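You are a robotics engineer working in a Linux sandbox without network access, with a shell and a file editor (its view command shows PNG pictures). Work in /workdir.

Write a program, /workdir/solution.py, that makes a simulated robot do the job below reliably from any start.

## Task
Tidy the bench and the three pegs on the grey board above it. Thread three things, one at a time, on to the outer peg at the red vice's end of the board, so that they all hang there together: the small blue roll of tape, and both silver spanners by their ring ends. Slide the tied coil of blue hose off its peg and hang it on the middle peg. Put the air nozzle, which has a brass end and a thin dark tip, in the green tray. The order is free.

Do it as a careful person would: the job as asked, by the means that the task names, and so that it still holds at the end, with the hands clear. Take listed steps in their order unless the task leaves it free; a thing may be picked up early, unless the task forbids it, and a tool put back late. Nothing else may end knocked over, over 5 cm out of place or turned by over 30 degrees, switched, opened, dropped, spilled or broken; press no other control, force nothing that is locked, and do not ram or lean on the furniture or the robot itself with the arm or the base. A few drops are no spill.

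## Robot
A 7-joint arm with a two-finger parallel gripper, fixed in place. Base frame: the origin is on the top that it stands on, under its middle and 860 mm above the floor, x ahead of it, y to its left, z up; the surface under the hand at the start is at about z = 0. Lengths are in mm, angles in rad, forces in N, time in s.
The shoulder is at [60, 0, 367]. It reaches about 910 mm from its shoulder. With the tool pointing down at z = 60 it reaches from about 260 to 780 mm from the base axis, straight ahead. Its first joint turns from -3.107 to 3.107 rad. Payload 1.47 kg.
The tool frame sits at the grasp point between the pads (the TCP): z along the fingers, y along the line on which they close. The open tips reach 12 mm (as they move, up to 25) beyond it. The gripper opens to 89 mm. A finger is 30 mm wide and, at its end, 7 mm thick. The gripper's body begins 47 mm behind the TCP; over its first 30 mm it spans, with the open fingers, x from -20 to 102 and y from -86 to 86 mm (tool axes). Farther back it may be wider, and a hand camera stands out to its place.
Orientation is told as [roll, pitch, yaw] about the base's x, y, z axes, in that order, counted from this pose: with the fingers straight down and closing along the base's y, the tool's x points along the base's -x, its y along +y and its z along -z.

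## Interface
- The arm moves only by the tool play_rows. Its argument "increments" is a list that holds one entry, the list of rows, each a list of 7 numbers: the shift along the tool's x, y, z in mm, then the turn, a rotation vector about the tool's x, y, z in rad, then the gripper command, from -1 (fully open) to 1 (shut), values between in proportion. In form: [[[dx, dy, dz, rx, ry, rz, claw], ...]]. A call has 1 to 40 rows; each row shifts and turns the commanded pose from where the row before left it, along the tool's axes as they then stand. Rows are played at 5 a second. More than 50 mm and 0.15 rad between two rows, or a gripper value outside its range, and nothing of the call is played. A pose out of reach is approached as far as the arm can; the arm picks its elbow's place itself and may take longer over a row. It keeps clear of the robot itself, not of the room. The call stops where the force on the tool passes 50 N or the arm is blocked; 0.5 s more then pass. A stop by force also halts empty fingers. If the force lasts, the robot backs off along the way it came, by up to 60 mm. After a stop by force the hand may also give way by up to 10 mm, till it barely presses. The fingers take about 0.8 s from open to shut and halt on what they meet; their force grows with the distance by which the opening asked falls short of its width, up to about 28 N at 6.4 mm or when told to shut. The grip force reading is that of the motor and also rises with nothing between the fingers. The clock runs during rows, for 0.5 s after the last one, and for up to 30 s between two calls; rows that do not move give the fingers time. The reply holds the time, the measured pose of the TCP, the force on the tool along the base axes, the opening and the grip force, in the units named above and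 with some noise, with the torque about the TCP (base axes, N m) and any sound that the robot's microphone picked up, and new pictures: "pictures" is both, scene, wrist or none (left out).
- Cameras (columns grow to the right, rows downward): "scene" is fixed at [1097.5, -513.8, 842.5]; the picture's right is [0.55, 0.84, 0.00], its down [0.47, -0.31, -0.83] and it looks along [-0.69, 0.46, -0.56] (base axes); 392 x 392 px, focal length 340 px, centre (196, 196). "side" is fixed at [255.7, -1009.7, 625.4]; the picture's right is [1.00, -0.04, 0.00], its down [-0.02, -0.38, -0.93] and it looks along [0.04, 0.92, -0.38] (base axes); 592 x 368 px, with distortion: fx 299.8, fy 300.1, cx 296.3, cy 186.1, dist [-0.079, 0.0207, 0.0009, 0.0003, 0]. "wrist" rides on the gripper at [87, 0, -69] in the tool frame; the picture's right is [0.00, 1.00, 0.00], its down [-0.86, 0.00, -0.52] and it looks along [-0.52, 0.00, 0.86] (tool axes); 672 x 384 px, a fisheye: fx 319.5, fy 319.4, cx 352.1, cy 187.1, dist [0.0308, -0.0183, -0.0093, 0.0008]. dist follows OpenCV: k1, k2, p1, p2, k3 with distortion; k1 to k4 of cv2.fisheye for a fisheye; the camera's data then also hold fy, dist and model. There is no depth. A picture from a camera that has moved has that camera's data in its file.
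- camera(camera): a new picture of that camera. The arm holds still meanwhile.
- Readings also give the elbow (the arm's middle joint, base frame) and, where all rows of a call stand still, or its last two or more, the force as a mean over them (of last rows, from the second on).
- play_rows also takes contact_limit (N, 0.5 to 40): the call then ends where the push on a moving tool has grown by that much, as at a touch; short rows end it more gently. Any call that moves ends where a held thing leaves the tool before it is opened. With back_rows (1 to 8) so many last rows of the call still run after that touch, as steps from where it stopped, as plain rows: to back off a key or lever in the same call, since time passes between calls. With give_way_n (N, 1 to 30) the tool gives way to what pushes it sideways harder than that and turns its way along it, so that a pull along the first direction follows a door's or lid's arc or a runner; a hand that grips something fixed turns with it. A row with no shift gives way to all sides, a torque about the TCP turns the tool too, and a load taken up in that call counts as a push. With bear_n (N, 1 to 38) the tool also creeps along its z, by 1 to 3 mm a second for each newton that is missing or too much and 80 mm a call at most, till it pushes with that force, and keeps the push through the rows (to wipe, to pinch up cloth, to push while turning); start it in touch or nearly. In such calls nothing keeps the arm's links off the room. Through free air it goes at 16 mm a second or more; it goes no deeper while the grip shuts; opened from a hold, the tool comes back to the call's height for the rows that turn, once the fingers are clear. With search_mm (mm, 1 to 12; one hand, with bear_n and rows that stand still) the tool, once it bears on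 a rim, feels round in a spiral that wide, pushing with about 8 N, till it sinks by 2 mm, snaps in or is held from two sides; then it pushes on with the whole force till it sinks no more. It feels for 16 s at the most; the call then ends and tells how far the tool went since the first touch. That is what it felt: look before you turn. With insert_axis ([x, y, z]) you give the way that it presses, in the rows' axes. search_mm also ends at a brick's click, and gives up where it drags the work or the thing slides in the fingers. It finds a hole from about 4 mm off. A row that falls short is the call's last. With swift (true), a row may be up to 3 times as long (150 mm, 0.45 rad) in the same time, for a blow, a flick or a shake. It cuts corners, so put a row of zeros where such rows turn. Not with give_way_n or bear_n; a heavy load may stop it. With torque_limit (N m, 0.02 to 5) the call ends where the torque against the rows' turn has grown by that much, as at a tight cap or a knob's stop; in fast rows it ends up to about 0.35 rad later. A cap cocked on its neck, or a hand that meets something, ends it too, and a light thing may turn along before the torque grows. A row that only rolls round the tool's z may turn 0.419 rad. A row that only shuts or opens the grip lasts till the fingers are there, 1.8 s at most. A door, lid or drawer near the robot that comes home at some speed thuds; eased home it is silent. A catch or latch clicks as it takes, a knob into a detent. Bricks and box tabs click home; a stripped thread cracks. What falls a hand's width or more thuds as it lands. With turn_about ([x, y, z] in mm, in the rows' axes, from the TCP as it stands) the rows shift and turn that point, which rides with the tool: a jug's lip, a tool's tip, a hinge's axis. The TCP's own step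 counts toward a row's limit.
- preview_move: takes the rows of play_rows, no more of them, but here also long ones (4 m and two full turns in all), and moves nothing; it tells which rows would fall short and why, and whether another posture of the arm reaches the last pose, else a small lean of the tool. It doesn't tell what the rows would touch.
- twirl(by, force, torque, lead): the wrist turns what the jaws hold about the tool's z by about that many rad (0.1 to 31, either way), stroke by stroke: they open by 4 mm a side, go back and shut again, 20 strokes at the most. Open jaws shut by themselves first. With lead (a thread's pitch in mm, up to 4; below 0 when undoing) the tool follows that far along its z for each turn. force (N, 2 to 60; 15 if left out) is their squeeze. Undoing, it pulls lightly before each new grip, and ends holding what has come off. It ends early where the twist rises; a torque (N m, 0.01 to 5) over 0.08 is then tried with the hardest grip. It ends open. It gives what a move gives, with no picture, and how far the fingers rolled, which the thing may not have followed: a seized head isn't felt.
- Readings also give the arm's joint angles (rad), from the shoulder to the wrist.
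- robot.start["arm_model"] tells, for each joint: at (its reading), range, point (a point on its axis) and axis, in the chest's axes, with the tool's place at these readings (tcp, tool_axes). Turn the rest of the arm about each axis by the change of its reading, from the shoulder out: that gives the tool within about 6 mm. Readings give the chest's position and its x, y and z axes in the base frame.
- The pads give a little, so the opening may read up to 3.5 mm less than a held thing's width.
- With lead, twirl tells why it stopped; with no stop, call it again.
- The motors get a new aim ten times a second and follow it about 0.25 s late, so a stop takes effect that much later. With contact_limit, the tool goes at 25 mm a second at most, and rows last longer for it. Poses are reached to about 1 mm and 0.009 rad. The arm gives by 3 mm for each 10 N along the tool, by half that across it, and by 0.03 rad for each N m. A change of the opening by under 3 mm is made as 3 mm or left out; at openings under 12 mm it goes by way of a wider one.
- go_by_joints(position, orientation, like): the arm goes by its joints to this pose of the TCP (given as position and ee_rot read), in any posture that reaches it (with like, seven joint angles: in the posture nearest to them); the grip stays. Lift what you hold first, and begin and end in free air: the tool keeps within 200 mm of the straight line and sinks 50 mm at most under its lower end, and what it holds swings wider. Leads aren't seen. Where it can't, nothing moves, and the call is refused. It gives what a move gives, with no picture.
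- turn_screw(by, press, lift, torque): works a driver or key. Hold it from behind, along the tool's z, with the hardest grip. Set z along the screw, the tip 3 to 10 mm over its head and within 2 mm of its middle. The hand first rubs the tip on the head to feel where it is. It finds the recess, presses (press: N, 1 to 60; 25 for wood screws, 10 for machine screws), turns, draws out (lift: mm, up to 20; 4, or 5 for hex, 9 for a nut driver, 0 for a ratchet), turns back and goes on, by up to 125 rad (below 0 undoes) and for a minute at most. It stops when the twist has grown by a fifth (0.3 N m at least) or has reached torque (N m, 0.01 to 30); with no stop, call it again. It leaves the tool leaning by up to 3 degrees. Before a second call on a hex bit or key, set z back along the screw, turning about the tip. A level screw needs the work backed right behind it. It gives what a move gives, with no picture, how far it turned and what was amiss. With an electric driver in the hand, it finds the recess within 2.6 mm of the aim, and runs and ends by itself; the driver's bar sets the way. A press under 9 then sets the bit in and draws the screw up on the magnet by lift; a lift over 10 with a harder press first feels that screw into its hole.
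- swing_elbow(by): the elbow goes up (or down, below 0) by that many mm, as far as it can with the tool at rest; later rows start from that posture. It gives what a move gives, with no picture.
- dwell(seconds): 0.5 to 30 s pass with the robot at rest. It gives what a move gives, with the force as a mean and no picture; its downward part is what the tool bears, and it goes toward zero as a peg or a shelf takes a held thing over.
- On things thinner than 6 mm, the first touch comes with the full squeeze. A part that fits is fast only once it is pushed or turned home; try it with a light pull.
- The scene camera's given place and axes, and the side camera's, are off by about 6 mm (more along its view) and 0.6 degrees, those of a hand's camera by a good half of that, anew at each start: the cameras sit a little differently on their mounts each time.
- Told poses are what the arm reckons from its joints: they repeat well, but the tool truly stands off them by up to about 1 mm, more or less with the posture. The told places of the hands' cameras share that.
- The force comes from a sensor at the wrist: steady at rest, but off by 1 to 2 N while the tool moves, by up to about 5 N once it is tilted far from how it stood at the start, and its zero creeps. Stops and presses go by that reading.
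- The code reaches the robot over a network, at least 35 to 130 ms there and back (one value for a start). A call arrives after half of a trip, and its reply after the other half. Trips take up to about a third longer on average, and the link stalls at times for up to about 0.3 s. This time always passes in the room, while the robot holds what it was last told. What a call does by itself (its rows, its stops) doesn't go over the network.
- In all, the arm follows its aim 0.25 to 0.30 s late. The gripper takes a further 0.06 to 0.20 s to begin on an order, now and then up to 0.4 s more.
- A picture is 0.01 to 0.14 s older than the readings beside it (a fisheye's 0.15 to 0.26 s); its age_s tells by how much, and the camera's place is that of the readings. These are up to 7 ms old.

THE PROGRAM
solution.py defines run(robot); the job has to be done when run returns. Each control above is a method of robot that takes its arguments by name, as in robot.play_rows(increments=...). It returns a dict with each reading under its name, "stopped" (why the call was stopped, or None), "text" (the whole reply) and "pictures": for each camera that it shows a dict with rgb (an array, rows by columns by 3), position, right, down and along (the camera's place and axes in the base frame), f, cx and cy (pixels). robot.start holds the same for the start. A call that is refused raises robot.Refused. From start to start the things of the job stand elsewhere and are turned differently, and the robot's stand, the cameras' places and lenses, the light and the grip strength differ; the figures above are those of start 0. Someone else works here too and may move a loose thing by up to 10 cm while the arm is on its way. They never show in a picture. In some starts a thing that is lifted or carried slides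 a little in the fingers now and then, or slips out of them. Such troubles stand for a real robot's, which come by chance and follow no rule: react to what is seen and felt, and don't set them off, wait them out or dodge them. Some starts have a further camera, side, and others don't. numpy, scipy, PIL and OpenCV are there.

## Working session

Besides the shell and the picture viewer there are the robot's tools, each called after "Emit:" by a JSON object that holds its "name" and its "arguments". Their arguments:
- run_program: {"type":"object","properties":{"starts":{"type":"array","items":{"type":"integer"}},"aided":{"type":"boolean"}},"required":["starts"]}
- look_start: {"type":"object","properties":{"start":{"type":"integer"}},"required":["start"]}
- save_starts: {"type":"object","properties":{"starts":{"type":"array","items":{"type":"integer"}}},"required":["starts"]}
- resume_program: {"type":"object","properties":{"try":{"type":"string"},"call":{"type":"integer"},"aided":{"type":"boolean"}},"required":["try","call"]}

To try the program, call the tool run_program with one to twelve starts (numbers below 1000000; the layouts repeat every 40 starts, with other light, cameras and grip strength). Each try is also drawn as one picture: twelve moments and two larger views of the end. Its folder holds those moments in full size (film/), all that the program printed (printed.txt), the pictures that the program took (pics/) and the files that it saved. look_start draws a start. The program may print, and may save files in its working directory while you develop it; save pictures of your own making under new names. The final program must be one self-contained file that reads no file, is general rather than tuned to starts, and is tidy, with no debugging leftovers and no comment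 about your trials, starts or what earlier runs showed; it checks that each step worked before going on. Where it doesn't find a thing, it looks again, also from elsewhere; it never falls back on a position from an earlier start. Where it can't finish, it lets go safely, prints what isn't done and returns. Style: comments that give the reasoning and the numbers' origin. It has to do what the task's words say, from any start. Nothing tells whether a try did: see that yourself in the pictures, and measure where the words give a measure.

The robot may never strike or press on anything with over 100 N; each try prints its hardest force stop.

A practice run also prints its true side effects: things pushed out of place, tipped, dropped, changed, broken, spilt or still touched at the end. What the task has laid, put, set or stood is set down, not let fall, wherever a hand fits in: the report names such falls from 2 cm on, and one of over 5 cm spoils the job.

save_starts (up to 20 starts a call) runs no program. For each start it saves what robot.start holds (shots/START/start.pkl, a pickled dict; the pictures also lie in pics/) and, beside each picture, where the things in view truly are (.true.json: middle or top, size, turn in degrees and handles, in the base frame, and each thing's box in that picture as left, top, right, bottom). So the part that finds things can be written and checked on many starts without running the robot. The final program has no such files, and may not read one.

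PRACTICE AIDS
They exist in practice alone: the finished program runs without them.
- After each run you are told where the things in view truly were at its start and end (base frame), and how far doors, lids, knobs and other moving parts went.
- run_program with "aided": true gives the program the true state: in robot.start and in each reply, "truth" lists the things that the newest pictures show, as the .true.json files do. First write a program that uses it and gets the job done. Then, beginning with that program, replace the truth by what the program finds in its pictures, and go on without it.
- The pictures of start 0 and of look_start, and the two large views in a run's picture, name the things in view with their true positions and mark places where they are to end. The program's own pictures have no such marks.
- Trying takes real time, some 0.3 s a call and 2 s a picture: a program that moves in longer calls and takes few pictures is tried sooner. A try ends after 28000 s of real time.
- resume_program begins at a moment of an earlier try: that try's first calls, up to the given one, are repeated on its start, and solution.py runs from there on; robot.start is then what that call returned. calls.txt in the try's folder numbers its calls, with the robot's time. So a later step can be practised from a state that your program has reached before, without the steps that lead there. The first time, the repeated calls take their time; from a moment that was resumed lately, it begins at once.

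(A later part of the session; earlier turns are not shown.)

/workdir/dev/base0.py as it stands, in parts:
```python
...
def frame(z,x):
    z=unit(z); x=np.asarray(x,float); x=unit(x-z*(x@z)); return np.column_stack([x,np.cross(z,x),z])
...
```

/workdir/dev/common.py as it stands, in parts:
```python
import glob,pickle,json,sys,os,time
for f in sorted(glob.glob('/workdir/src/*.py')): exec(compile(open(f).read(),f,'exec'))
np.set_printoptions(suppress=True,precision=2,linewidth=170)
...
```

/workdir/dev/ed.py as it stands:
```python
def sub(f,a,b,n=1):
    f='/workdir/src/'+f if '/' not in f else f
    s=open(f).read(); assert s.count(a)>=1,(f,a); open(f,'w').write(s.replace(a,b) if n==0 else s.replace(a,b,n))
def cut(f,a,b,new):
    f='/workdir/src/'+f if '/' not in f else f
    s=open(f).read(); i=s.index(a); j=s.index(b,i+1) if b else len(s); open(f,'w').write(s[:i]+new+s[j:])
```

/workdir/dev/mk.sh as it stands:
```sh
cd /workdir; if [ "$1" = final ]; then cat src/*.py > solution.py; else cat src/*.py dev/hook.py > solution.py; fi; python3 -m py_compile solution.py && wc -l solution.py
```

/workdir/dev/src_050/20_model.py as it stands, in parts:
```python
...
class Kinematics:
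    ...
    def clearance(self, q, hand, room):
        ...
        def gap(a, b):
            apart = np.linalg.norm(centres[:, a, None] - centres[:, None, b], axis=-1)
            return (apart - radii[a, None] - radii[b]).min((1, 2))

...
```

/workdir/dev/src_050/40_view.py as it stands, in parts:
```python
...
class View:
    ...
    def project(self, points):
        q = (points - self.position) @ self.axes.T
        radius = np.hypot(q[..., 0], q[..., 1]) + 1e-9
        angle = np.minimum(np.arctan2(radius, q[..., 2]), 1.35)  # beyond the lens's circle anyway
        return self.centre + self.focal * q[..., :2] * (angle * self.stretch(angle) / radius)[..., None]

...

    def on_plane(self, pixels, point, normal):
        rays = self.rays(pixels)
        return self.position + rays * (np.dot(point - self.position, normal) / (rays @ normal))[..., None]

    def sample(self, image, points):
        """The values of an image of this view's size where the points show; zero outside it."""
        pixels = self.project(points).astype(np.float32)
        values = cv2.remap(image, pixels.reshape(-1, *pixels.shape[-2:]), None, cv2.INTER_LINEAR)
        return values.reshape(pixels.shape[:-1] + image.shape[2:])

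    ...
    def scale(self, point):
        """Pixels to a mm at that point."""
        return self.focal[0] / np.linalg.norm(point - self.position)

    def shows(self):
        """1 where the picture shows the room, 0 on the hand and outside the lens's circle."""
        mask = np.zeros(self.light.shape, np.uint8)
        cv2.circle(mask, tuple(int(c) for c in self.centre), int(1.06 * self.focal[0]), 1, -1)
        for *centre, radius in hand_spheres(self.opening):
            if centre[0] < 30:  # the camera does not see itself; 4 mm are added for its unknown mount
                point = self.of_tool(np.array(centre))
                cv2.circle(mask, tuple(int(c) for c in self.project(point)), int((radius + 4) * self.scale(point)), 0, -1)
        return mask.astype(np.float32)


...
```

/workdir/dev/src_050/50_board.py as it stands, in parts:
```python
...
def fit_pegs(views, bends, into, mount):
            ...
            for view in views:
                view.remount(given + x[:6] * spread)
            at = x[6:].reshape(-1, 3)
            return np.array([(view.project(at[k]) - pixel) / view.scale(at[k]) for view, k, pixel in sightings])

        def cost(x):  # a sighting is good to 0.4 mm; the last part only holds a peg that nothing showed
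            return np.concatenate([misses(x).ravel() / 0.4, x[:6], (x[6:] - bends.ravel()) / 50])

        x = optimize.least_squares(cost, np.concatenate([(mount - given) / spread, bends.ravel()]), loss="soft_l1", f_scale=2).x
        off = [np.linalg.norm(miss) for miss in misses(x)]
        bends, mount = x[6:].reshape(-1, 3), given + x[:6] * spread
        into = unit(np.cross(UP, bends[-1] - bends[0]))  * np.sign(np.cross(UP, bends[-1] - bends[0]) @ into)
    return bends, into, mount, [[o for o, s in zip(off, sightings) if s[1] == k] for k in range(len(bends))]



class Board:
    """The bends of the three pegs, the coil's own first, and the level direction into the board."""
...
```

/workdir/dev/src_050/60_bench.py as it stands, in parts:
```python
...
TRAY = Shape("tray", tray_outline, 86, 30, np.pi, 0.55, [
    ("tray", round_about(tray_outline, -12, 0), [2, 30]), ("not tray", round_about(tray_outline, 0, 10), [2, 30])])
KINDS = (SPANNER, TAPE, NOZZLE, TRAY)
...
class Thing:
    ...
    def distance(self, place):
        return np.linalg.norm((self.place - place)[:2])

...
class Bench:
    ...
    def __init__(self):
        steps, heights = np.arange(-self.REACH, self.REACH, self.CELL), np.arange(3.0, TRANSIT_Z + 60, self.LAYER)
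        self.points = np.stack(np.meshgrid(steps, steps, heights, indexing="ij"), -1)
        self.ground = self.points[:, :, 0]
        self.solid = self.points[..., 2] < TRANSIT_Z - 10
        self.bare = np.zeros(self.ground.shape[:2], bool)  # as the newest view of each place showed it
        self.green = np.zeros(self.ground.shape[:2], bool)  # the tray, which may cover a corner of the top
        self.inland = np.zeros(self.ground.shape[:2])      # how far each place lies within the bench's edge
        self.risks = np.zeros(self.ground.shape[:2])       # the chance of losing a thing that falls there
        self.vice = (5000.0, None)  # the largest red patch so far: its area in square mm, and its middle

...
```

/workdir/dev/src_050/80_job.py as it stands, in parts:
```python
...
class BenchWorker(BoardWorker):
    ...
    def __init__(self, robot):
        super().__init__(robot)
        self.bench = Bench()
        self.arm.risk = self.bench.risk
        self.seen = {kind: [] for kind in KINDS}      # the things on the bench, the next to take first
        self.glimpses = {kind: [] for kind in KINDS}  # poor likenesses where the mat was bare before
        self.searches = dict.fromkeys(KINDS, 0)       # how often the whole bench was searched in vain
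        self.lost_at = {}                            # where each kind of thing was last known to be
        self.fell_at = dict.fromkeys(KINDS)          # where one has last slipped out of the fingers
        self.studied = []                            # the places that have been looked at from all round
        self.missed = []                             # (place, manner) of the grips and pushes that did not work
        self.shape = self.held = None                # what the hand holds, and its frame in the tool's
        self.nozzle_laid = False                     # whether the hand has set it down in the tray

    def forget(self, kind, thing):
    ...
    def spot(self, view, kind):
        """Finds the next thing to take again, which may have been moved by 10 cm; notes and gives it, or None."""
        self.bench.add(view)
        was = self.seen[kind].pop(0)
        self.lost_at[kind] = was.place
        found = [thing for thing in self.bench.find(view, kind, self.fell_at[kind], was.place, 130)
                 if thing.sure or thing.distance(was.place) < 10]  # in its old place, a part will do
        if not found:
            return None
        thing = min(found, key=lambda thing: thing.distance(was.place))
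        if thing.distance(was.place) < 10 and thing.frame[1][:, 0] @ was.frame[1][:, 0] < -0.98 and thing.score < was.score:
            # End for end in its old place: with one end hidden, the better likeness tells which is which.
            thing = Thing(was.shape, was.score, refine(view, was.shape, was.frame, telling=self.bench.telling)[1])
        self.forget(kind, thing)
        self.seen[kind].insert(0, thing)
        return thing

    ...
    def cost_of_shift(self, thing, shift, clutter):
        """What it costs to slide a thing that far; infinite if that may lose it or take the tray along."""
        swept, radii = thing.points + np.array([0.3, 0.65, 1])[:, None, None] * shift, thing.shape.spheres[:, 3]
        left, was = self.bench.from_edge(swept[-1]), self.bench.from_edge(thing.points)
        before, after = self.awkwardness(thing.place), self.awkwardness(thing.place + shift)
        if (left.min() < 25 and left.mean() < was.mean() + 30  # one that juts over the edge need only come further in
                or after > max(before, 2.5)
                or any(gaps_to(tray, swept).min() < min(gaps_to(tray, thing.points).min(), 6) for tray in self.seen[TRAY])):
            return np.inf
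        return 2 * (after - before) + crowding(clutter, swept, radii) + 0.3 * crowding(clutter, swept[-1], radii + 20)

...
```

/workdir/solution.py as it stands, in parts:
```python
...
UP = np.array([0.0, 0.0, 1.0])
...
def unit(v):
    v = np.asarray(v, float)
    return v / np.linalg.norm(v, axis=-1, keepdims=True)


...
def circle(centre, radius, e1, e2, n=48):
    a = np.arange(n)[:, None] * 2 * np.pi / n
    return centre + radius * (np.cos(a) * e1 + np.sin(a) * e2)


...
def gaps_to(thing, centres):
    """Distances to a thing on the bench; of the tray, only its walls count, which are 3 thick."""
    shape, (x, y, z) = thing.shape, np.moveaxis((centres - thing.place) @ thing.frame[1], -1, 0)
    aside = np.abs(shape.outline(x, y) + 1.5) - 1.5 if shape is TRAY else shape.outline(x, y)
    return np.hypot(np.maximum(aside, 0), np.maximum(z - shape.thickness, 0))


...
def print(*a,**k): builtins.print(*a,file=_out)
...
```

```bash
cd /workdir && cat > dev/e.py <<'EOF'
exec(open('/workdir/dev/ed.py').read())
sub('20_model.py','''            apart = np.linalg.norm(centres[:, a, None] - centres[:, None, b], axis=-1)
            return (apart - radii[a, None] - radii[b]).min((1, 2))''','''            distances = np.linalg.norm(centres[:, a, None] - centres[:, None, b], axis=-1)
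            return (distances - radii[a, None] - radii[b]).min((1, 2))''')
sub('40_view.py','''                cv2.circle(mask, tuple(int(c) for c in self.project(point)), int((radius + 4) * self.scale(point)), 0, -1)''',
'''                pixel = tuple(int(c) for c in self.project(point))
                cv2.circle(mask, pixel, int((radius + 4) * self.scale(point)), 0, -1)''')
sub('50_board.py','''        x = optimize.least_squares(cost, np.concatenate([(mount - given) / spread, bends.ravel()]), loss="soft_l1", f_scale=2).x
''','''        guess = np.concatenate([(mount - given) / spread, bends.ravel()])
        x = optimize.least_squares(cost, guess, loss="soft_l1", f_scale=2).x
''')
sub('50_board.py','''        into = unit(np.cross(UP, bends[-1] - bends[0]))  * np.sign(np.cross(UP, bends[-1] - bends[0]) @ into)
''','''        square = unit(np.cross(UP, bends[-1] - bends[0]))
        into = square * np.sign(square @ into)
''')
sub('50_board.py','''for k in range(len(bends))]



class Board''','''for k in range(len(bends))]


class Board''')
sub('80_job.py','''        if thing.distance(was.place) < 10 and thing.frame[1][:, 0] @ was.frame[1][:, 0] < -0.98 and thing.score < was.score:
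            # End for end in its old place: with one end hidden, the better likeness tells which is which.
''','''        end_for_end = thing.distance(was.place) < 10 and thing.frame[1][:, 0] @ was.frame[1][:, 0] < -0.98
        if end_for_end and thing.score < was.score:  # with one end hidden, the better likeness tells which is which
''')
sub('80_job.py','''        if (left.min() < 25 and left.mean() < was.mean() + 30  # one that juts over the edge need only come further in
                or after > max(before, 2.5)
                or any(gaps_to(tray, swept).min() < min(gaps_to(tray, thing.points).min(), 6) for tray in self.seen[TRAY])):
            return np.inf
''','''        at_edge = left.min() < 25 and left.mean() < was.mean() + 30  # one that juts out need only come further in
        at_tray = any(gaps_to(tray, swept).min() < min(gaps_to(tray, thing.points).min(), 6)
                      for tray in self.seen[TRAY])
        if at_edge or at_tray or after > max(before, 2.5):
            return np.inf
''')
sub('80_job.py','''        self.lost_at = {}                            # where each kind of thing was last known to be
        self.fell_at = dict.fromkeys(KINDS)          # where one has last slipped out of the fingers
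        self.studied = []                            # the places that have been looked at from all round
        self.missed = []                             # (place, manner) of the grips and pushes that did not work
        self.shape = self.held = None                # what the hand holds, and its frame in the tool's
        self.nozzle_laid = False                     # whether the hand has set it down in the tray
''','''        self.lost_at = {}                             # where each kind of thing was last known to be
        self.fell_at = dict.fromkeys(KINDS)           # where one has last slipped out of the fingers
        self.studied = []                             # the places that have been looked at from all round
        self.missed = []                              # (place, manner) of the grips and pushes that did not work
        self.shape = self.held = None                 # what the hand holds, and its frame in the tool's
        self.nozzle_laid = False                      # whether the hand has set it down in the tray
''')
sub('60_bench.py','''        self.bare = np.zeros(self.ground.shape[:2], bool)  # as the newest view of each place showed it
        self.green = np.zeros(self.ground.shape[:2], bool)  # the tray, which may cover a corner of the top
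        self.inland = np.zeros(self.ground.shape[:2])      # how far each place lies within the bench's edge
        self.risks = np.zeros(self.ground.shape[:2])       # the chance of losing a thing that falls there
''','''        self.bare = np.zeros(self.ground.shape[:2], bool)   # as the newest view of each place showed it
        self.green = np.zeros(self.ground.shape[:2], bool)  # the tray, which may cover a corner of the top
        self.inland = np.zeros(self.ground.shape[:2])       # how far each place lies within the bench's edge
        self.risks = np.zeros(self.ground.shape[:2])        # the chance of losing a thing that falls there
''')
EOF
python3 dev/e.py && sh dev/mk.sh final && awk 'length>120{print FILENAME": "FNR": "length}' solution.py
python3 - <<'EOF'
import ast,re,collections
s=open('/workdir/solution.py').read(); t=ast.parse(s)
words=collections.Counter(re.findall(r'[A-Za-z_]\w*',s))
for n in ast.walk(t):
    if isinstance(n,(ast.FunctionDef,ast.ClassDef)) and words[n.name]<2: print('unused def',n.name)
    if isinstance(n,ast.Name) and isinstance(n.ctx,ast.Store) and words[n.id]<2: print('unused name',n.id,n.lineno)
    if isinstance(n,ast.Attribute) and isinstance(n.ctx,ast.Store) and words[n.attr]<2: print('unused attr',n.attr)
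for f in ast.walk(t):
    if isinstance(f,ast.FunctionDef):
        loads={n.id for n in ast.walk(f) if isinstance(n,ast.Name) and isinstance(n.ctx,ast.Load)}
        for a in f.args.args:
            if a.arg not in loads and a.arg!='self': print('unused arg',f.name,a.arg)
        for n in ast.walk(f):
            if isinstance(n,ast.Name) and isinstance(n.ctx,ast.Store) and n.id not in loads and n.id!='_': print('unused local',f.name,n.id)
print([ (i+1) for i,l in enumerate(s.split('\n')) if l!=l.rstrip()])
print('triple blanks',s.count('\n\n\n\n'))
for i,l in enumerate(s.split('\n')):
    if re.search(r'\b(trial|start \d|run \d|practice|debug|truth|earlier)\b',l): print(i+1,l)
EOF
grep -n -B3 '^# -----' solution.py | head -80
```

```text
2064 solution.py
unused def run
unused def on_plane
[]
triple blanks 0
24-    """A thing was looked for everywhere and not found."""
25-
26-
27:# ---------------------------------------------------------------------------------- geometry
--
97-    return centre + radius * (np.cos(a) * e1 + np.sin(a) * e2)
98-
99-
100:# ------------------------------------------------------------------------- the robot's shape
--
239-            gap(slice(self.HAND, None), self.FOREARM) + 10])  # these two are built to pass closely
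240-
241-
242:# ------------------------------------------------------------------------------------ moving
--
447-                return True
448-        return False
449-
450:# ---------------------------------------------------------------------------------- pictures
--
571-    return float(scores[row, column]), np.array(place)
572-
573-
574:# ----------------------------------------------------------------- finding the coil and pegs
--
761-        boxes.append(([-2000, ROD_LENGTH - (0 if near else 15), -260], [2000, 2000, 2000]))
762-        return np.minimum.reduce(gaps + [np.linalg.norm(points - np.clip(points, *box), axis=-1) for box in boxes])
763-
764:# ------------------------------------------------------------- finding the things on the bench
--
1130-        return self.ground[::4, ::4][room >= min(radius, 0.8 * room.max())]
1131-
1132-
1133:# ------------------------------------------------------- ways to grip, to put down and to hang
--
1335-    frames = [(point, turn(np.cross(UP, into) * pitch * DEG) @ level) for point, pitch in stations]
1336-    return [compose(frame, invert(hole)) for frame in frames[:2] + through(frames[1:], 100, 9 * DEG)]
1337-
1338:# ------------------------------------------------------------------------------------ the job
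```

```bash
cd /workdir && cat > dev/e.py <<'EOF'
exec(open('/workdir/dev/ed.py').read())
cut('40_view.py','    def on_plane(','    def sample(','')
import glob
fs=sorted(glob.glob('/workdir/src/*.py'))
for k,f in enumerate(fs):
    s=open(f).read().strip('\n')+'\n'
    open(f,'w').write(s if k==0 else '\n\n'+s)
EOF
python3 dev/e.py && sh dev/mk.sh final && python3 - <<'EOF'
s=open('/workdir/solution.py').read()
import re
print(s.count('\n\n\n\n'), [m.group(0)[:4] for m in re.finditer(r'\n+# -----',s)])
EOF
rm -rf dev/src_051 && cp -r src dev/src_051
```

```text
2063 solution.py
0 ['\n\n\n#', '\n\n\n#', '\n\n\n#', '\n\n\n#', '\n\n\n#', '\n\n\n#', '\n\n\n#', '\n\n\n#']
```

Emit:
{"name": "run_program", "arguments": {"starts": [1006,1007,1008,1009,1010,1011,1012,1013,1014,1015,1016,1017]}}

```text
start 1006: the program ran to its end; ended at 652 s after 376 calls; force stops 0; side effects: none; picture: runs/051_start1006/film.png
truly, at the start (base frame, mm): insulating tape middle [358.0, -75.0, 10.0], turned 67.0 degrees; right peg top [470.0, 580.0, 463.0], turned 0.0 degrees; spanner middle [284.0, 76.0, 4.0], turned 156.0 degrees; spanner middle [506.0, 209.0, 4.0], turned -117.0 degrees; tied hose coil middle [150.0, 582.0, 405.0], turned 0.0 degrees; middle peg top [310.0, 580.0, 463.0], turned 0.0 degrees; brass air nozzle middle [337.0, 198.0, 7.0], turned 122.0 degrees; green pass tray middle [569.0, 24.0, 15.0], turned -99.0 degrees
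truly, at the end (base frame, mm): insulating tape middle [470.0, 570.0, 446.0], turned 179.0 degrees; right peg top [470.0, 580.0, 463.0], turned 0.0 degrees; spanner middle [470.0, 602.0, 380.0], turned -78.0 degrees; spanner middle [471.0, 588.0, 380.0], turned -63.0 degrees; tied hose coil middle [310.0, 591.0, 405.0], turned 0.0 degrees; middle peg top [310.0, 580.0, 463.0], turned 0.0 degrees; brass air nozzle middle [574.0, 25.0, 11.0], turned 124.0 degrees; green pass tray middle [570.0, 24.0, 15.0], turned -99.0 degrees; gauge plunger middle [340.0, 350.0, 125.0], slid to -0.0 (shut 0.0, open 40.0); throttle knob middle [110.0, 385.0, 41.0], turned to 90.0 degrees (shut -90.0, open 90.0)
truly, parts that move: red air valve lever turns from 90 (shut) to 0 (open) degrees: 0 at the start, 0 to 0 on the way, 0 at the end; gauge plunger slides from 0 (shut) to 40 (open) mm: -0 at the start, -0 to -0 on the way, -0 at the end; hand valve lever turns from -20 (shut) to 20 (open) degrees: -20 at the start, -20 to -20 on the way, -20 at the end; vice jaw slides from 0 (shut) to 80 (open) mm: -0 at the start, -0 to -0 on the way, -0 at the end; test cylinder rod slides from 0 (shut) to 60 (open) mm: 0 at the start, 0 to 0 on the way, 0 at the end; throttle knob turns from -90 (shut) to 90 (open) degrees: 90 at the start, 90 to 90 on the way, 90 at the end; vice screw bar turns from 0 (shut) to 200 (open) degrees: -0 at the start, -0 to -0 on the way, -0 at the end

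start 1007: the program ran to its end; ended at 733 s after 432 calls; force stops 0; side effects: none; picture: runs/051_start1007/film.png
truly, at the start (base frame, mm): insulating tape middle [166.0, -265.0, 10.0], turned -134.0 degrees; right peg top [742.0, 78.0, 463.0], turned -45.0 degrees; spanner middle [139.0, -198.0, 4.0], turned -134.0 degrees; spanner middle [375.0, -308.0, 4.0], turned 14.0 degrees; tied hose coil middle [518.0, 306.0, 405.0], turned -45.0 degrees; middle peg top [629.0, 191.0, 463.0], turned -45.0 degrees; brass air nozzle middle [607.0, -78.0, 7.0], turned -172.0 degrees; green pass tray middle [419.0, -452.0, 15.0], turned 46.0 degrees
truly, at the end (base frame, mm): insulating tape middle [737.0, 73.0, 446.0], turned -46.0 degrees; right peg top [742.0, 78.0, 463.0], turned -45.0 degrees; spanner middle [758.0, 93.0, 380.0], turned -105.0 degrees; spanner middle [749.0, 83.0, 380.0], turned -98.0 degrees; tied hose coil middle [636.0, 200.0, 405.0], turned -45.0 degrees; middle peg top [629.0, 191.0, 463.0], turned -45.0 degrees; brass air nozzle middle [421.0, -449.0, 11.0], turned -176.0 degrees; green pass tray middle [419.0, -453.0, 15.0], turned 46.0 degrees; gauge plunger middle [488.0, 7.0, 125.0], slid to -0.0 (shut 0.0, open 40.0); throttle knob middle [350.0, 195.0, 41.0], turned to 90.0 degrees (shut -90.0, open 90.0)
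truly, parts that move: gauge plunger slides from 0 (shut) to 40 (open) mm: -0 at the start, -0 to -0 on the way, -0 at the end; hand valve lever turns from -20 (shut) to 20 (open) degrees: -20 at the start, -20 to -20 on the way, -20 at the end; vice jaw slides from 0 (shut) to 80 (open) mm: -0 at the start, -0 to -0 on the way, -0 at the end; vice screw bar turns from 0 (shut) to 200 (open) degrees: -0 at the start, -0 to -0 on the way, -0 at the end; red air valve lever turns from 90 (shut) to 0 (open) degrees: 0 at the start, 0 to 0 on the way, 0 at the end; test cylinder rod slides from 0 (shut) to 60 (open) mm: 0 at the start, 0 to 0 on the way, 0 at the end; throttle knob turns from -90 (shut) to 90 (open) degrees: 90 at the start, 90 to 90 on the way, 90 at the end; blue release sleeve slides from 0 (shut) to 5 (open) mm: -0 at the start, -0 to -0 on the way, -0 at the end

start 1008: the program ran to its end; ended at 740 s after 432 calls; force stops 0; side effects: none; picture: runs/051_start1008/film.png
truly, at the start (base frame, mm): insulating tape middle [260.0, -12.0, 10.0], turned -129.0 degrees; right peg top [420.0, 580.0, 463.0], turned 0.0 degrees; spanner middle [230.0, 97.0, 4.0], turned 157.0 degrees; spanner middle [521.0, 194.0, 4.0], turned -122.0 degrees; tied hose coil middle [100.0, 582.0, 405.0], turned 0.0 degrees; middle peg top [260.0, 580.0, 463.0], turned 0.0 degrees; brass air nozzle middle [392.0, 479.0, 7.0], turned -71.0 degrees; green pass tray middle [436.0, 42.0, 15.0], turned 6.0 degrees
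truly, at the end (base frame, mm): insulating tape middle [420.0, 572.0, 446.0], turned -2.0 degrees; right peg top [420.0, 580.0, 463.0], turned 0.0 degrees; spanner middle [421.0, 588.0, 380.0], turned -55.0 degrees; spanner middle [421.0, 601.0, 380.0], turned -50.0 degrees; tied hose coil middle [260.0, 590.0, 405.0], turned -1.0 degrees; middle peg top [260.0, 580.0, 463.0], turned 0.0 degrees; brass air nozzle middle [437.0, 43.0, 11.0], turned -37.0 degrees; green pass tray middle [436.0, 42.0, 15.0], turned 6.0 degrees; gauge plunger middle [290.0, 350.0, 125.0], slid to -0.0 (shut 0.0, open 40.0); vice jaw middle [710.0, 470.0, 70.0], slid to -0.0 (shut 0.0, open 80.0); vice screw bar middle [785.0, 470.0, 46.0], turned to -0.0 degrees (shut 0.0, open 200.0)
truly, parts that move: gauge plunger slides from 0 (shut) to 40 (open) mm: -0 at the start, -0 to -0 on the way, -0 at the end; hand valve lever turns from -20 (shut) to 20 (open) degrees: -20 at the start, -20 to -20 on the way, -20 at the end; vice jaw slides from 0 (shut) to 80 (open) mm: -0 at the start, -0 to -0 on the way, -0 at the end; vice screw bar turns from 0 (shut) to 200 (open) degrees: -0 at the start, -0 to -0 on the way, -0 at the end; throttle knob turns from -90 (shut) to 90 (open) degrees: 90 at the start, 90 to 90 on the way, 90 at the end; test cylinder rod slides from 0 (shut) to 60 (open) mm: 0 at the start, 0 to 0 on the way, 0 at the end; red air valve lever turns from 90 (shut) to 0 (open) degrees: 0 at the start, 0 to 0 on the way, 0 at the end

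start 1009: the program ran to its end; ended at 942 s after 539 calls; force stops 0; side effects: none; picture: runs/051_start1009/film.png
truly, at the start (base frame, mm): insulating tape middle [314.0, 15.0, 10.0], turned -79.0 degrees; right peg top [470.0, 580.0, 463.0], turned 0.0 degrees; spanner middle [228.0, 128.0, 4.0], turned -95.0 degrees; spanner middle [519.0, 175.0, 4.0], turned 4.0 degrees; tied hose coil middle [150.0, 582.0, 405.0], turned 0.0 degrees; middle peg top [310.0, 580.0, 463.0], turned 0.0 degrees; brass air nozzle middle [445.0, 401.0, 7.0], turned -68.0 degrees; green pass tray middle [540.0, -66.0, 15.0], turned 34.0 degrees
truly, at the end (base frame, mm): insulating tape middle [470.0, 573.0, 446.0], turned 0.0 degrees; right peg top [470.0, 580.0, 463.0], turned 0.0 degrees; spanner middle [471.0, 602.0, 380.0], turned -7.0 degrees; spanner middle [469.0, 587.0, 380.0], turned -122.0 degrees; tied hose coil middle [310.0, 592.0, 405.0], turned 0.0 degrees; middle peg top [310.0, 580.0, 463.0], turned 0.0 degrees; brass air nozzle middle [542.0, -68.0, 11.0], turned -104.0 degrees; green pass tray middle [541.0, -64.0, 15.0], turned 34.0 degrees; gauge plunger middle [340.0, 350.0, 125.0], slid to -0.0 (shut 0.0, open 40.0); throttle knob middle [110.0, 385.0, 41.0], turned to 90.0 degrees (shut -90.0, open 90.0); test cylinder rod middle [94.0, 460.0, 40.0], slid to 0.0 (shut 0.0, open 60.0); steel setting disc middle [273.0, 250.0, 5.0], turned 0.0 degrees
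truly, parts that move: gauge plunger slides from 0 (shut) to 40 (open) mm: -0 at the start, -0 to -0 on the way, -0 at the end; hand valve lever turns from -20 (shut) to 20 (open) degrees: -20 at the start, -20 to -20 on the way, -20 at the end; vice jaw slides from 0 (shut) to 80 (open) mm: -0 at the start, -0 to -0 on the way, -0 at the end; red air valve lever turns from 90 (shut) to 0 (open) degrees: 0 at the start, 0 to 0 on the way, 0 at the end; test cylinder rod slides from 0 (shut) to 60 (open) mm: 0 at the start, 0 to 0 on the way, 0 at the end; throttle knob turns from -90 (shut) to 90 (open) degrees: 90 at the start, 90 to 90 on the way, 90 at the end; blue release sleeve slides from 0 (shut) to 5 (open) mm: -0 at the start, -0 to -0 on the way, -0 at the end; vice screw bar turns from 0 (shut) to 200 (open) degrees: -0 at the start, -0 to -0 on the way, -0 at the end

start 1010: the program ran to its end; ended at 1073 s after 509 calls; force stops 0; side effects: none; picture: runs/051_start1010/film.png
truly, at the start (base frame, mm): insulating tape middle [408.0, -64.0, 10.0], turned -144.0 degrees; right peg top [520.0, 580.0, 463.0], turned 0.0 degrees; spanner middle [274.0, 65.0, 4.0], turned 145.0 degrees; spanner middle [568.0, 79.0, 4.0], turned -33.0 degrees; tied hose coil middle [200.0, 582.0, 405.0], turned 0.0 degrees; middle peg top [360.0, 580.0, 463.0], turned 0.0 degrees; brass air nozzle middle [451.0, 435.0, 7.0], turned 96.0 degrees; green pass tray middle [674.0, -81.0, 15.0], turned 35.0 degrees
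truly, at the end (base frame, mm): insulating tape middle [520.0, 571.0, 446.0], turned -3.0 degrees; right peg top [520.0, 580.0, 463.0], turned 0.0 degrees; spanner middle [521.0, 588.0, 380.0], turned -52.0 degrees; spanner middle [520.0, 601.0, 380.0], turned -69.0 degrees; tied hose coil middle [361.0, 591.0, 405.0], turned 0.0 degrees; middle peg top [360.0, 580.0, 463.0], turned 0.0 degrees; brass air nozzle middle [672.0, -86.0, 11.0], turned 73.0 degrees; green pass tray middle [675.0, -81.0, 15.0], turned 35.0 degrees; gauge plunger middle [390.0, 350.0, 125.0], slid to -0.0 (shut 0.0, open 40.0)
truly, parts that move: gauge plunger slides from 0 (shut) to 40 (open) mm: -0 at the start, -0 to -0 on the way, -0 at the end; hand valve lever turns from -20 (shut) to 20 (open) degrees: -20 at the start, -20 to -20 on the way, -20 at the end; vice jaw slides from 0 (shut) to 80 (open) mm: -0 at the start, -0 to -0 on the way, -0 at the end; vice screw bar turns from 0 (shut) to 200 (open) degrees: -0 at the start, -0 to -0 on the way, -0 at the end; throttle knob turns from -90 (shut) to 90 (open) degrees: 90 at the start, 90 to 90 on the way, 90 at the end; test cylinder rod slides from 0 (shut) to 60 (open) mm: 0 at the start, 0 to 0 on the way, 0 at the end; red air valve lever turns from 90 (shut) to 0 (open) degrees: 0 at the start, 0 to 0 on the way, 0 at the end; blue release sleeve slides from 0 (shut) to 5 (open) mm: -0 at the start, -0 to -0 on the way, -0 at the end

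start 1011: the program ran to its end; ended at 1182 s after 666 calls; force stops 0; side effects: none; picture: runs/051_start1011/film.png
truly, at the start (base frame, mm): insulating tape middle [37.0, -239.0, 10.0], turned 69.0 degrees; right peg top [580.0, -420.0, 463.0], turned -90.0 degrees; spanner middle [134.0, -171.0, 4.0], turned -76.0 degrees; spanner middle [68.0, -514.0, 4.0], turned -15.0 degrees; tied hose coil middle [582.0, -100.0, 405.0], turned -90.0 degrees; middle peg top [580.0, -260.0, 463.0], turned -90.0 degrees; brass air nozzle middle [283.0, -426.0, 7.0], turned -169.0 degrees; green pass tray middle [28.0, -635.0, 15.0], turned 19.0 degrees
truly, at the end (base frame, mm): insulating tape middle [572.0, -420.0, 446.0], turned 88.0 degrees; right peg top [580.0, -420.0, 463.0], turned -90.0 degrees; spanner middle [589.0, -420.0, 380.0], turned 159.0 degrees; spanner middle [602.0, -421.0, 380.0], turned -157.0 degrees; tied hose coil middle [590.0, -260.0, 405.0], turned -90.0 degrees; middle peg top [580.0, -260.0, 463.0], turned -90.0 degrees; brass air nozzle middle [28.0, -638.0, 11.0], turned 156.0 degrees; green pass tray middle [28.0, -635.0, 15.0], turned 19.0 degrees; gauge plunger middle [350.0, -290.0, 125.0], slid to -0.0 (shut 0.0, open 40.0); vice jaw middle [470.0, -711.0, 70.0], slid to -0.0 (shut 0.0, open 80.0); vice screw bar middle [470.0, -785.0, 46.0], turned to -0.0 degrees (shut 0.0, open 200.0)
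truly, parts that move: gauge plunger slides from 0 (shut) to 40 (open) mm: -0 at the start, -0 to -0 on the way, -0 at the end; red air valve lever turns from 90 (shut) to 0 (open) degrees: 0 at the start, 0 to 0 on the way, 0 at the end; hand valve lever turns from -20 (shut) to 20 (open) degrees: -20 at the start, -20 to -20 on the way, -20 at the end; blue release sleeve slides from 0 (shut) to 5 (open) mm: -0 at the start, -0 to -0 on the way, -0 at the end; throttle knob turns from -90 (shut) to 90 (open) degrees: 90 at the start, 90 to 90 on the way, 90 at the end; vice jaw slides from 0 (shut) to 80 (open) mm: -0 at the start, -0 to -0 on the way, -0 at the end; vice screw bar turns from 0 (shut) to 200 (open) degrees: -0 at the start, -0 to -0 on the way, -0 at the end; test cylinder rod slides from 0 (shut) to 60 (open) mm: 0 at the start, 0 to 0 on the way, 0 at the end

start 1012: the program ran to its end; ended at 1060 s after 567 calls; force stops 0; side effects: none; picture: runs/051_start1012/film.png
truly, at the start (base frame, mm): insulating tape middle [253.0, -204.0, 10.0], turned 96.0 degrees; right peg top [778.0, 43.0, 463.0], turned -45.0 degrees; spanner middle [250.0, -8.0, 4.0], turned -107.0 degrees; spanner middle [502.0, -249.0, 4.0], turned 75.0 degrees; tied hose coil middle [553.0, 271.0, 405.0], turned -45.0 degrees; middle peg top [665.0, 156.0, 463.0], turned -45.0 degrees; brass air nozzle middle [605.0, -138.0, 7.0], turned -12.0 degrees; green pass tray middle [502.0, -450.0, 15.0], turned -72.0 degrees
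truly, at the end (base frame, mm): insulating tape middle [771.0, 37.0, 446.0], turned 134.0 degrees; right peg top [778.0, 43.0, 463.0], turned -45.0 degrees; spanner middle [782.0, 48.0, 380.0], turned -169.0 degrees; spanner middle [795.0, 59.0, 380.0], turned -30.0 degrees; tied hose coil middle [673.0, 162.0, 405.0], turned -45.0 degrees; middle peg top [665.0, 156.0, 463.0], turned -45.0 degrees; brass air nozzle middle [510.0, -458.0, 11.0], turned -37.0 degrees; green pass tray middle [498.0, -461.0, 15.0], turned -73.0 degrees; gauge plunger middle [523.0, -28.0, 125.0], slid to -0.0 (shut 0.0, open 40.0); throttle knob middle [385.0, 159.0, 41.0], turned to 90.0 degrees (shut -90.0, open 90.0)
truly, parts that move: gauge plunger slides from 0 (shut) to 40 (open) mm: -0 at the start, -0 to -0 on the way, -0 at the end; hand valve lever turns from -20 (shut) to 20 (open) degrees: -20 at the start, -20 to -20 on the way, -20 at the end; throttle knob turns from -90 (shut) to 90 (open) degrees: 90 at the start, 90 to 90 on the way, 90 at the end; test cylinder rod slides from 0 (shut) to 60 (open) mm: 0 at the start, 0 to 0 on the way, 0 at the end; vice jaw slides from 0 (shut) to 80 (open) mm: -0 at the start, -0 to -0 on the way, -0 at the end; red air valve lever turns from 90 (shut) to 0 (open) degrees: 0 at the start, 0 to 0 on the way, 0 at the end; blue release sleeve slides from 0 (shut) to 5 (open) mm: -0 at the start, -0 to -0 on the way, -0 at the end; vice screw bar turns from 0 (shut) to 200 (open) degrees: -0 at the start, -0 to -0 on the way, -0 at the end

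start 1013: the program ran to its end; ended at 705 s after 410 calls; force stops 0; side effects: none; picture: runs/051_start1013/film.png
truly, at the start (base frame, mm): insulating tape middle [214.0, -194.0, 10.0], turned 106.0 degrees; right peg top [742.0, 78.0, 463.0], turned -45.0 degrees; spanner middle [207.0, 1.0, 4.0], turned -137.0 degrees; spanner middle [449.0, -189.0, 4.0], turned 109.0 degrees; tied hose coil middle [518.0, 306.0, 405.0], turned -45.0 degrees; middle peg top [629.0, 191.0, 463.0], turned -45.0 degrees; brass air nozzle middle [700.0, -247.0, 7.0], turned 9.0 degrees; green pass tray middle [300.0, -281.0, 15.0], turned -157.0 degrees
truly, at the end (base frame, mm): insulating tape middle [737.0, 73.0, 446.0], turned -47.0 degrees; right peg top [742.0, 78.0, 463.0], turned -45.0 degrees; spanner middle [757.0, 91.0, 380.0], turned -101.0 degrees; spanner middle [749.0, 83.0, 380.0], turned -97.0 degrees; tied hose coil middle [636.0, 198.0, 405.0], turned -45.0 degrees; middle peg top [629.0, 191.0, 463.0], turned -45.0 degrees; brass air nozzle middle [299.0, -284.0, 11.0], turned -18.0 degrees; green pass tray middle [300.0, -282.0, 15.0], turned -157.0 degrees; gauge plunger middle [488.0, 7.0, 125.0], slid to -0.0 (shut 0.0, open 40.0); throttle knob middle [350.0, 194.0, 41.0], turned to 90.0 degrees (shut -90.0, open 90.0)
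truly, parts that move: gauge plunger slides from 0 (shut) to 40 (open) mm: -0 at the start, -0 to -0 on the way, -0 at the end; hand valve lever turns from -20 (shut) to 20 (open) degrees: -20 at the start, -20 to -20 on the way, -20 at the end; vice jaw slides from 0 (shut) to 80 (open) mm: -0 at the start, -0 to -0 on the way, -0 at the end; red air valve lever turns from 90 (shut) to 0 (open) degrees: 0 at the start, 0 to 0 on the way, 0 at the end; test cylinder rod slides from 0 (shut) to 60 (open) mm: 0 at the start, 0 to 0 on the way, 0 at the end; throttle knob turns from -90 (shut) to 90 (open) degrees: 90 at the start, 90 to 90 on the way, 90 at the end; vice screw bar turns from 0 (shut) to 200 (open) degrees: -0 at the start, -0 to -0 on the way, -0 at the end

start 1014: the program ran to its end; ended at 635 s after 363 calls; force stops 0; side effects: none; picture: runs/051_start1014/film.png
truly, at the start (base frame, mm): insulating tape middle [309.0, -45.0, 10.0], turned 30.0 degrees; right peg top [470.0, 580.0, 463.0], turned 0.0 degrees; spanner middle [279.0, 95.0, 4.0], turned 52.0 degrees; spanner middle [421.0, 167.0, 4.0], turned -126.0 degrees; tied hose coil middle [150.0, 582.0, 405.0], turned 0.0 degrees; middle peg top [310.0, 580.0, 463.0], turned 0.0 degrees; brass air nozzle middle [511.0, 300.0, 7.0], turned -176.0 degrees; green pass tray middle [600.0, 23.0, 15.0], turned 37.0 degrees
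truly, at the end (base frame, mm): insulating tape middle [470.0, 573.0, 446.0], turned 1.0 degrees; right peg top [470.0, 580.0, 463.0], turned 0.0 degrees; spanner middle [471.0, 603.0, 380.0], turned -51.0 degrees; spanner middle [471.0, 588.0, 380.0], turned -54.0 degrees; tied hose coil middle [309.0, 591.0, 405.0], turned 0.0 degrees; middle peg top [310.0, 580.0, 463.0], turned 0.0 degrees; brass air nozzle middle [601.0, 26.0, 11.0], turned 176.0 degrees; green pass tray middle [600.0, 23.0, 15.0], turned 37.0 degrees; gauge plunger middle [340.0, 350.0, 125.0], slid to -0.0 (shut 0.0, open 40.0); throttle knob middle [110.0, 385.0, 41.0], turned to 90.0 degrees (shut -90.0, open 90.0); test cylinder rod middle [94.0, 460.0, 40.0], slid to 0.0 (shut 0.0, open 60.0)
truly, parts that move: red air valve lever turns from 90 (shut) to 0 (open) degrees: 0 at the start, 0 to 0 on the way, 0 at the end; gauge plunger slides from 0 (shut) to 40 (open) mm: -0 at the start, -0 to -0 on the way, -0 at the end; hand valve lever turns from -20 (shut) to 20 (open) degrees: -20 at the start, -20 to -20 on the way, -20 at the end; vice jaw slides from 0 (shut) to 80 (open) mm: -0 at the start, -0 to -0 on the way, -0 at the end; test cylinder rod slides from 0 (shut) to 60 (open) mm: 0 at the start, 0 to 0 on the way, 0 at the end; throttle knob turns from -90 (shut) to 90 (open) degrees: 90 at the start, 90 to 90 on the way, 90 at the end; blue release sleeve slides from 0 (shut) to 5 (open) mm: -0 at the start, -0 to -0 on the way, -0 at the end; vice screw bar turns from 0 (shut) to 200 (open) degrees: -0 at the start, -0 to -0 on the way, -0 at the end

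start 1015: the program ran to its end; ended at 1125 s after 635 calls; force stops 0; side effects: spanner was dropped, not set down; picture: runs/051_start1015/film.png
truly, at the start (base frame, mm): insulating tape middle [289.0, 12.0, 10.0], turned 151.0 degrees; right peg top [520.0, 580.0, 463.0], turned 0.0 degrees; spanner middle [262.0, 118.0, 4.0], turned -15.0 degrees; spanner middle [424.0, 158.0, 4.0], turned -118.0 degrees; tied hose coil middle [200.0, 582.0, 405.0], turned 0.0 degrees; middle peg top [360.0, 580.0, 463.0], turned 0.0 degrees; brass air nozzle middle [538.0, 353.0, 7.0], turned 11.0 degrees; green pass tray middle [665.0, 14.0, 15.0], turned 116.0 degrees
truly, at the end (base frame, mm): insulating tape middle [520.0, 572.0, 446.0], turned -3.0 degrees; right peg top [520.0, 580.0, 463.0], turned 0.0 degrees; spanner middle [521.0, 588.0, 380.0], turned -56.0 degrees; spanner middle [521.0, 602.0, 380.0], turned -60.0 degrees; tied hose coil middle [360.0, 586.0, 405.0], turned -6.0 degrees; middle peg top [360.0, 580.0, 463.0], turned 0.0 degrees; brass air nozzle middle [671.0, 7.0, 11.0], turned -20.0 degrees; green pass tray middle [665.0, 14.0, 15.0], turned 116.0 degrees; gauge plunger middle [390.0, 350.0, 125.0], slid to -0.0 (shut 0.0, open 40.0); throttle knob middle [160.0, 385.0, 41.0], turned to 90.0 degrees (shut -90.0, open 90.0)
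truly, parts that move: gauge plunger slides from 0 (shut) to 40 (open) mm: -0 at the start, -0 to -0 on the way, -0 at the end; hand valve lever turns from -20 (shut) to 20 (open) degrees: -20 at the start, -20 to -20 on the way, -20 at the end; vice jaw slides from 0 (shut) to 80 (open) mm: -0 at the start, -0 to -0 on the way, 0 at the end; red air valve lever turns from 90 (shut) to 0 (open) degrees: 0 at the start, 0 to 0 on the way, 0 at the end; test cylinder rod slides from 0 (shut) to 60 (open) mm: 0 at the start, 0 to 0 on the way, 0 at the end; throttle knob turns from -90 (shut) to 90 (open) degrees: 90 at the start, 90 to 90 on the way, 90 at the end; vice screw bar turns from 0 (shut) to 200 (open) degrees: -0 at the start, -0 to -0 on the way, 0 at the end

start 1016: the program ran to its end; ended at 1052 s after 545 calls; force stops 0; side effects: none; picture: runs/051_start1016/film.png
truly, at the start (base frame, mm): insulating tape middle [394.0, 77.0, 10.0], turned 147.0 degrees; right peg top [470.0, 580.0, 463.0], turned 0.0 degrees; spanner middle [189.0, 127.0, 4.0], turned -172.0 degrees; spanner middle [511.0, 168.0, 4.0], turned -167.0 degrees; tied hose coil middle [150.0, 582.0, 405.0], turned 0.0 degrees; middle peg top [310.0, 580.0, 463.0], turned 0.0 degrees; brass air nozzle middle [364.0, 510.0, 7.0], turned 156.0 degrees; green pass tray middle [518.0, 12.0, 15.0], turned 176.0 degrees
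truly, at the end (base frame, mm): insulating tape middle [470.0, 572.0, 446.0], turned -179.0 degrees; right peg top [470.0, 580.0, 463.0], turned 0.0 degrees; spanner middle [469.0, 588.0, 380.0], turned -125.0 degrees; spanner middle [469.0, 603.0, 380.0], turned -121.0 degrees; tied hose coil middle [310.0, 588.0, 405.0], turned 0.0 degrees; middle peg top [310.0, 580.0, 463.0], turned 0.0 degrees; brass air nozzle middle [525.0, 8.0, 11.0], turned 140.0 degrees; green pass tray middle [519.0, 12.0, 15.0], turned 176.0 degrees; gauge plunger middle [340.0, 350.0, 125.0], slid to -0.0 (shut 0.0, open 40.0); throttle knob middle [110.0, 385.0, 41.0], turned to 90.0 degrees (shut -90.0, open 90.0); test cylinder rod middle [94.0, 460.0, 40.0], slid to 0.0 (shut 0.0, open 60.0)
truly, parts that move: gauge plunger slides from 0 (shut) to 40 (open) mm: -0 at the start, -0 to -0 on the way, -0 at the end; hand valve lever turns from -20 (shut) to 20 (open) degrees: -20 at the start, -20 to -20 on the way, -20 at the end; vice jaw slides from 0 (shut) to 80 (open) mm: -0 at the start, -0 to -0 on the way, 0 at the end; red air valve lever turns from 90 (shut) to 0 (open) degrees: 0 at the start, 0 to 0 on the way, 0 at the end; test cylinder rod slides from 0 (shut) to 60 (open) mm: 0 at the start, 0 to 0 on the way, 0 at the end; throttle knob turns from -90 (shut) to 90 (open) degrees: 90 at the start, 90 to 90 on the way, 90 at the end; blue release sleeve slides from 0 (shut) to 5 (open) mm: -0 at the start, -0 to -0 on the way, -0 at the end; vice screw bar turns from 0 (shut) to 200 (open) degrees: -0 at the start, -0 to -0 on the way, 0 at the end

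start 1017: the program ran to its end; ended at 630 s after 334 calls; force stops 0; side effects: none; picture: runs/051_start1017/film.png
truly, at the start (base frame, mm): insulating tape middle [6.0, -445.0, 10.0], turned 126.0 degrees; right peg top [580.0, -570.0, 463.0], turned -90.0 degrees; spanner middle [50.0, -305.0, 4.0], turned 121.0 degrees; spanner middle [184.0, -494.0, 4.0], turned 92.0 degrees; tied hose coil middle [582.0, -250.0, 405.0], turned -90.0 degrees; middle peg top [580.0, -410.0, 463.0], turned -90.0 degrees; brass air nozzle middle [302.0, -793.0, 7.0], turned 69.0 degrees; green pass tray middle [8.0, -666.0, 15.0], turned 120.0 degrees
truly, at the end (base frame, mm): insulating tape middle [571.0, -570.0, 446.0], turned 91.0 degrees; right peg top [580.0, -570.0, 463.0], turned -90.0 degrees; spanner middle [588.0, -571.0, 380.0], turned -140.0 degrees; spanner middle [601.0, -571.0, 380.0], turned -139.0 degrees; tied hose coil middle [592.0, -409.0, 405.0], turned -89.0 degrees; middle peg top [580.0, -410.0, 463.0], turned -90.0 degrees; brass air nozzle middle [7.0, -663.0, 11.0], turned 76.0 degrees; green pass tray middle [8.0, -667.0, 15.0], turned 120.0 degrees; gauge plunger middle [350.0, -440.0, 125.0], slid to -0.0 (shut 0.0, open 40.0); throttle knob middle [385.0, -210.0, 41.0], turned to 90.0 degrees (shut -90.0, open 90.0)
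truly, parts that move: gauge plunger slides from 0 (shut) to 40 (open) mm: -0 at the start, -0 to -0 on the way, -0 at the end; hand valve lever turns from -20 (shut) to 20 (open) degrees: -20 at the start, -20 to -20 on the way, -20 at the end; vice jaw slides from 0 (shut) to 80 (open) mm: -0 at the start, -0 to -0 on the way, -0 at the end; test cylinder rod slides from 0 (shut) to 60 (open) mm: 0 at the start, 0 to 0 on the way, 0 at the end; throttle knob turns from -90 (shut) to 90 (open) degrees: 90 at the start, 90 to 90 on the way, 90 at the end; red air valve lever turns from 90 (shut) to 0 (open) degrees: 0 at the start, 0 to 0 on the way, 0 at the end; blue release sleeve slides from 0 (shut) to 5 (open) mm: -0 at the start, -0 to -0 on the way, -0 at the end; vice screw bar turns from 0 (shut) to 200 (open) degrees: -0 at the start, -0 to -0 on the way, -0 at the end
```

```bash
cd /workdir && ls runs/051_start1015 runs/051_start1015/film && cat runs/051_start1015/printed.txt; head -c 1500 runs/051_start1015/calls.txt; cat dev/falls.py; cat runs/051_start10*/printed.txt | head
```

```text
runs/051_start1015:
calls.txt
film
film.png
pics
printed.txt
solution.py

runs/051_start1015/film:
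00_0s.png
01_33s.png
02_67s.png
03_111s.png
04_177s.png
05_258s.png
06_379s.png
07_529s.png
08_725s.png
09_847s.png
10_990s.png
11_1125s.png
1 0.9 s play_rows
2 2.5 s play_rows
3 3.7 s go_by_joints
4 4.8 s go_by_joints
5 6.0 s go_by_joints
6 7.2 s go_by_joints
7 8.3 s go_by_joints
8 9.6 s go_by_joints
9 10.7 s go_by_joints
10 11.8 s go_by_joints
11 12.9 s go_by_joints
12 14.0 s go_by_joints
13 14.8 s play_rows
14 16.2 s go_by_joints
15 17.4 s go_by_joints
16 18.2 s play_rows
17 19.4 s go_by_joints
18 20.5 s go_by_joints
19 21.3 s play_rows
20 22.6 s go_by_joints
21 23.8 s go_by_joints
22 24.9 s go_by_joints
23 25.7 s play_rows
24 26.9 s play_rows
25 28.0 s go_by_joints
26 29.1 s go_by_joints
27 30.2 s go_by_joints
28 31.3 s go_by_joints
29 32.1 s play_rows
30 33.3 s go_by_joints
31 34.5 s go_by_joints
32 35.6 s go_by_joints
33 36.4 s play_rows
34 37.6 s go_by_joints
35 38.8 s go_by_joints
36 40.0 s go_by_joints
37 41.2 s go_by_joints
38 42.7 s go_by_joints
39 43.5 s play_rows
40 44.7 s go_by_joints
41 45.7 s go_by_joints
42 46.8 s go_by_joints
43 47.9 s go_by_joints
44 48.7 s play_rows
45 50.0 s go_by_joints
46 51.1 s go_by_joints
47 52.2 s go_by_joints
48 53.4 s go_by_joints
49 54.6 s go_by_joints
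50 55.4 s play_rows
51 56.7 s go_by_joints
52 57.8 s go_by_joints
53 59.0 s go_by_joints
54 60.1 s go_by_joints
55 61.3 s go_by_joints
56 62.5 s go_by_joints
57 64.5 s go_by_joints
58 65.3 s play_rows
59 67.3 s go_by_joints
60 68.1 s play_rows
61 69.7 s go_by_joints
62 71.0 s go_by_joints
63 72.2 s go_by_joints
64 73.2 s go_by_joints
65 75.1 s go_by_joints
66 76.3 s go_by_joints
67 77.9 s play_rows
68 79.2 s go_by_jointimport glob,re,sys
for f in sorted(sum([glob.glob('/workdir/runs/%s_*/log.txt'%r) for r in sys.argv[1:]],[])):
    L=open(f).read().splitlines(); last=None
    for i,l in enumerate(L):
        if ' ! ' in l and ('left the tool' in l or 'slipped' in l) and l[:6]!=last:
            last=l[:6]
            names=[m for m in L[i:i+6] if m[:6]==l[:6] and ' ! ' in m]
            kind=re.search(r'spanner|tape|nozzle|coil',' '.join(names[::-1])); kind=kind.group(0) if kind else '?'
            where=names[0].split('!')[1].split('(')[0].strip()
            if where=='begin': where+='/'+names[1].split('!')[1].split('(')[0].strip()
            r=next((m for m in L[i:] if ' round ' in m),'')
            at=re.search(r'round (\[[^\]]*\])',r); got=re.search(r"'%s': \[(.*?)\](, '|})"%kind,r)
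            print(f.split('/')[-2],l[:6],kind,where,re.sub(r'\s+',' ',at.group(1)) if at else '',re.sub(r'\s+',' ',got.group(1)) if got else '')
```

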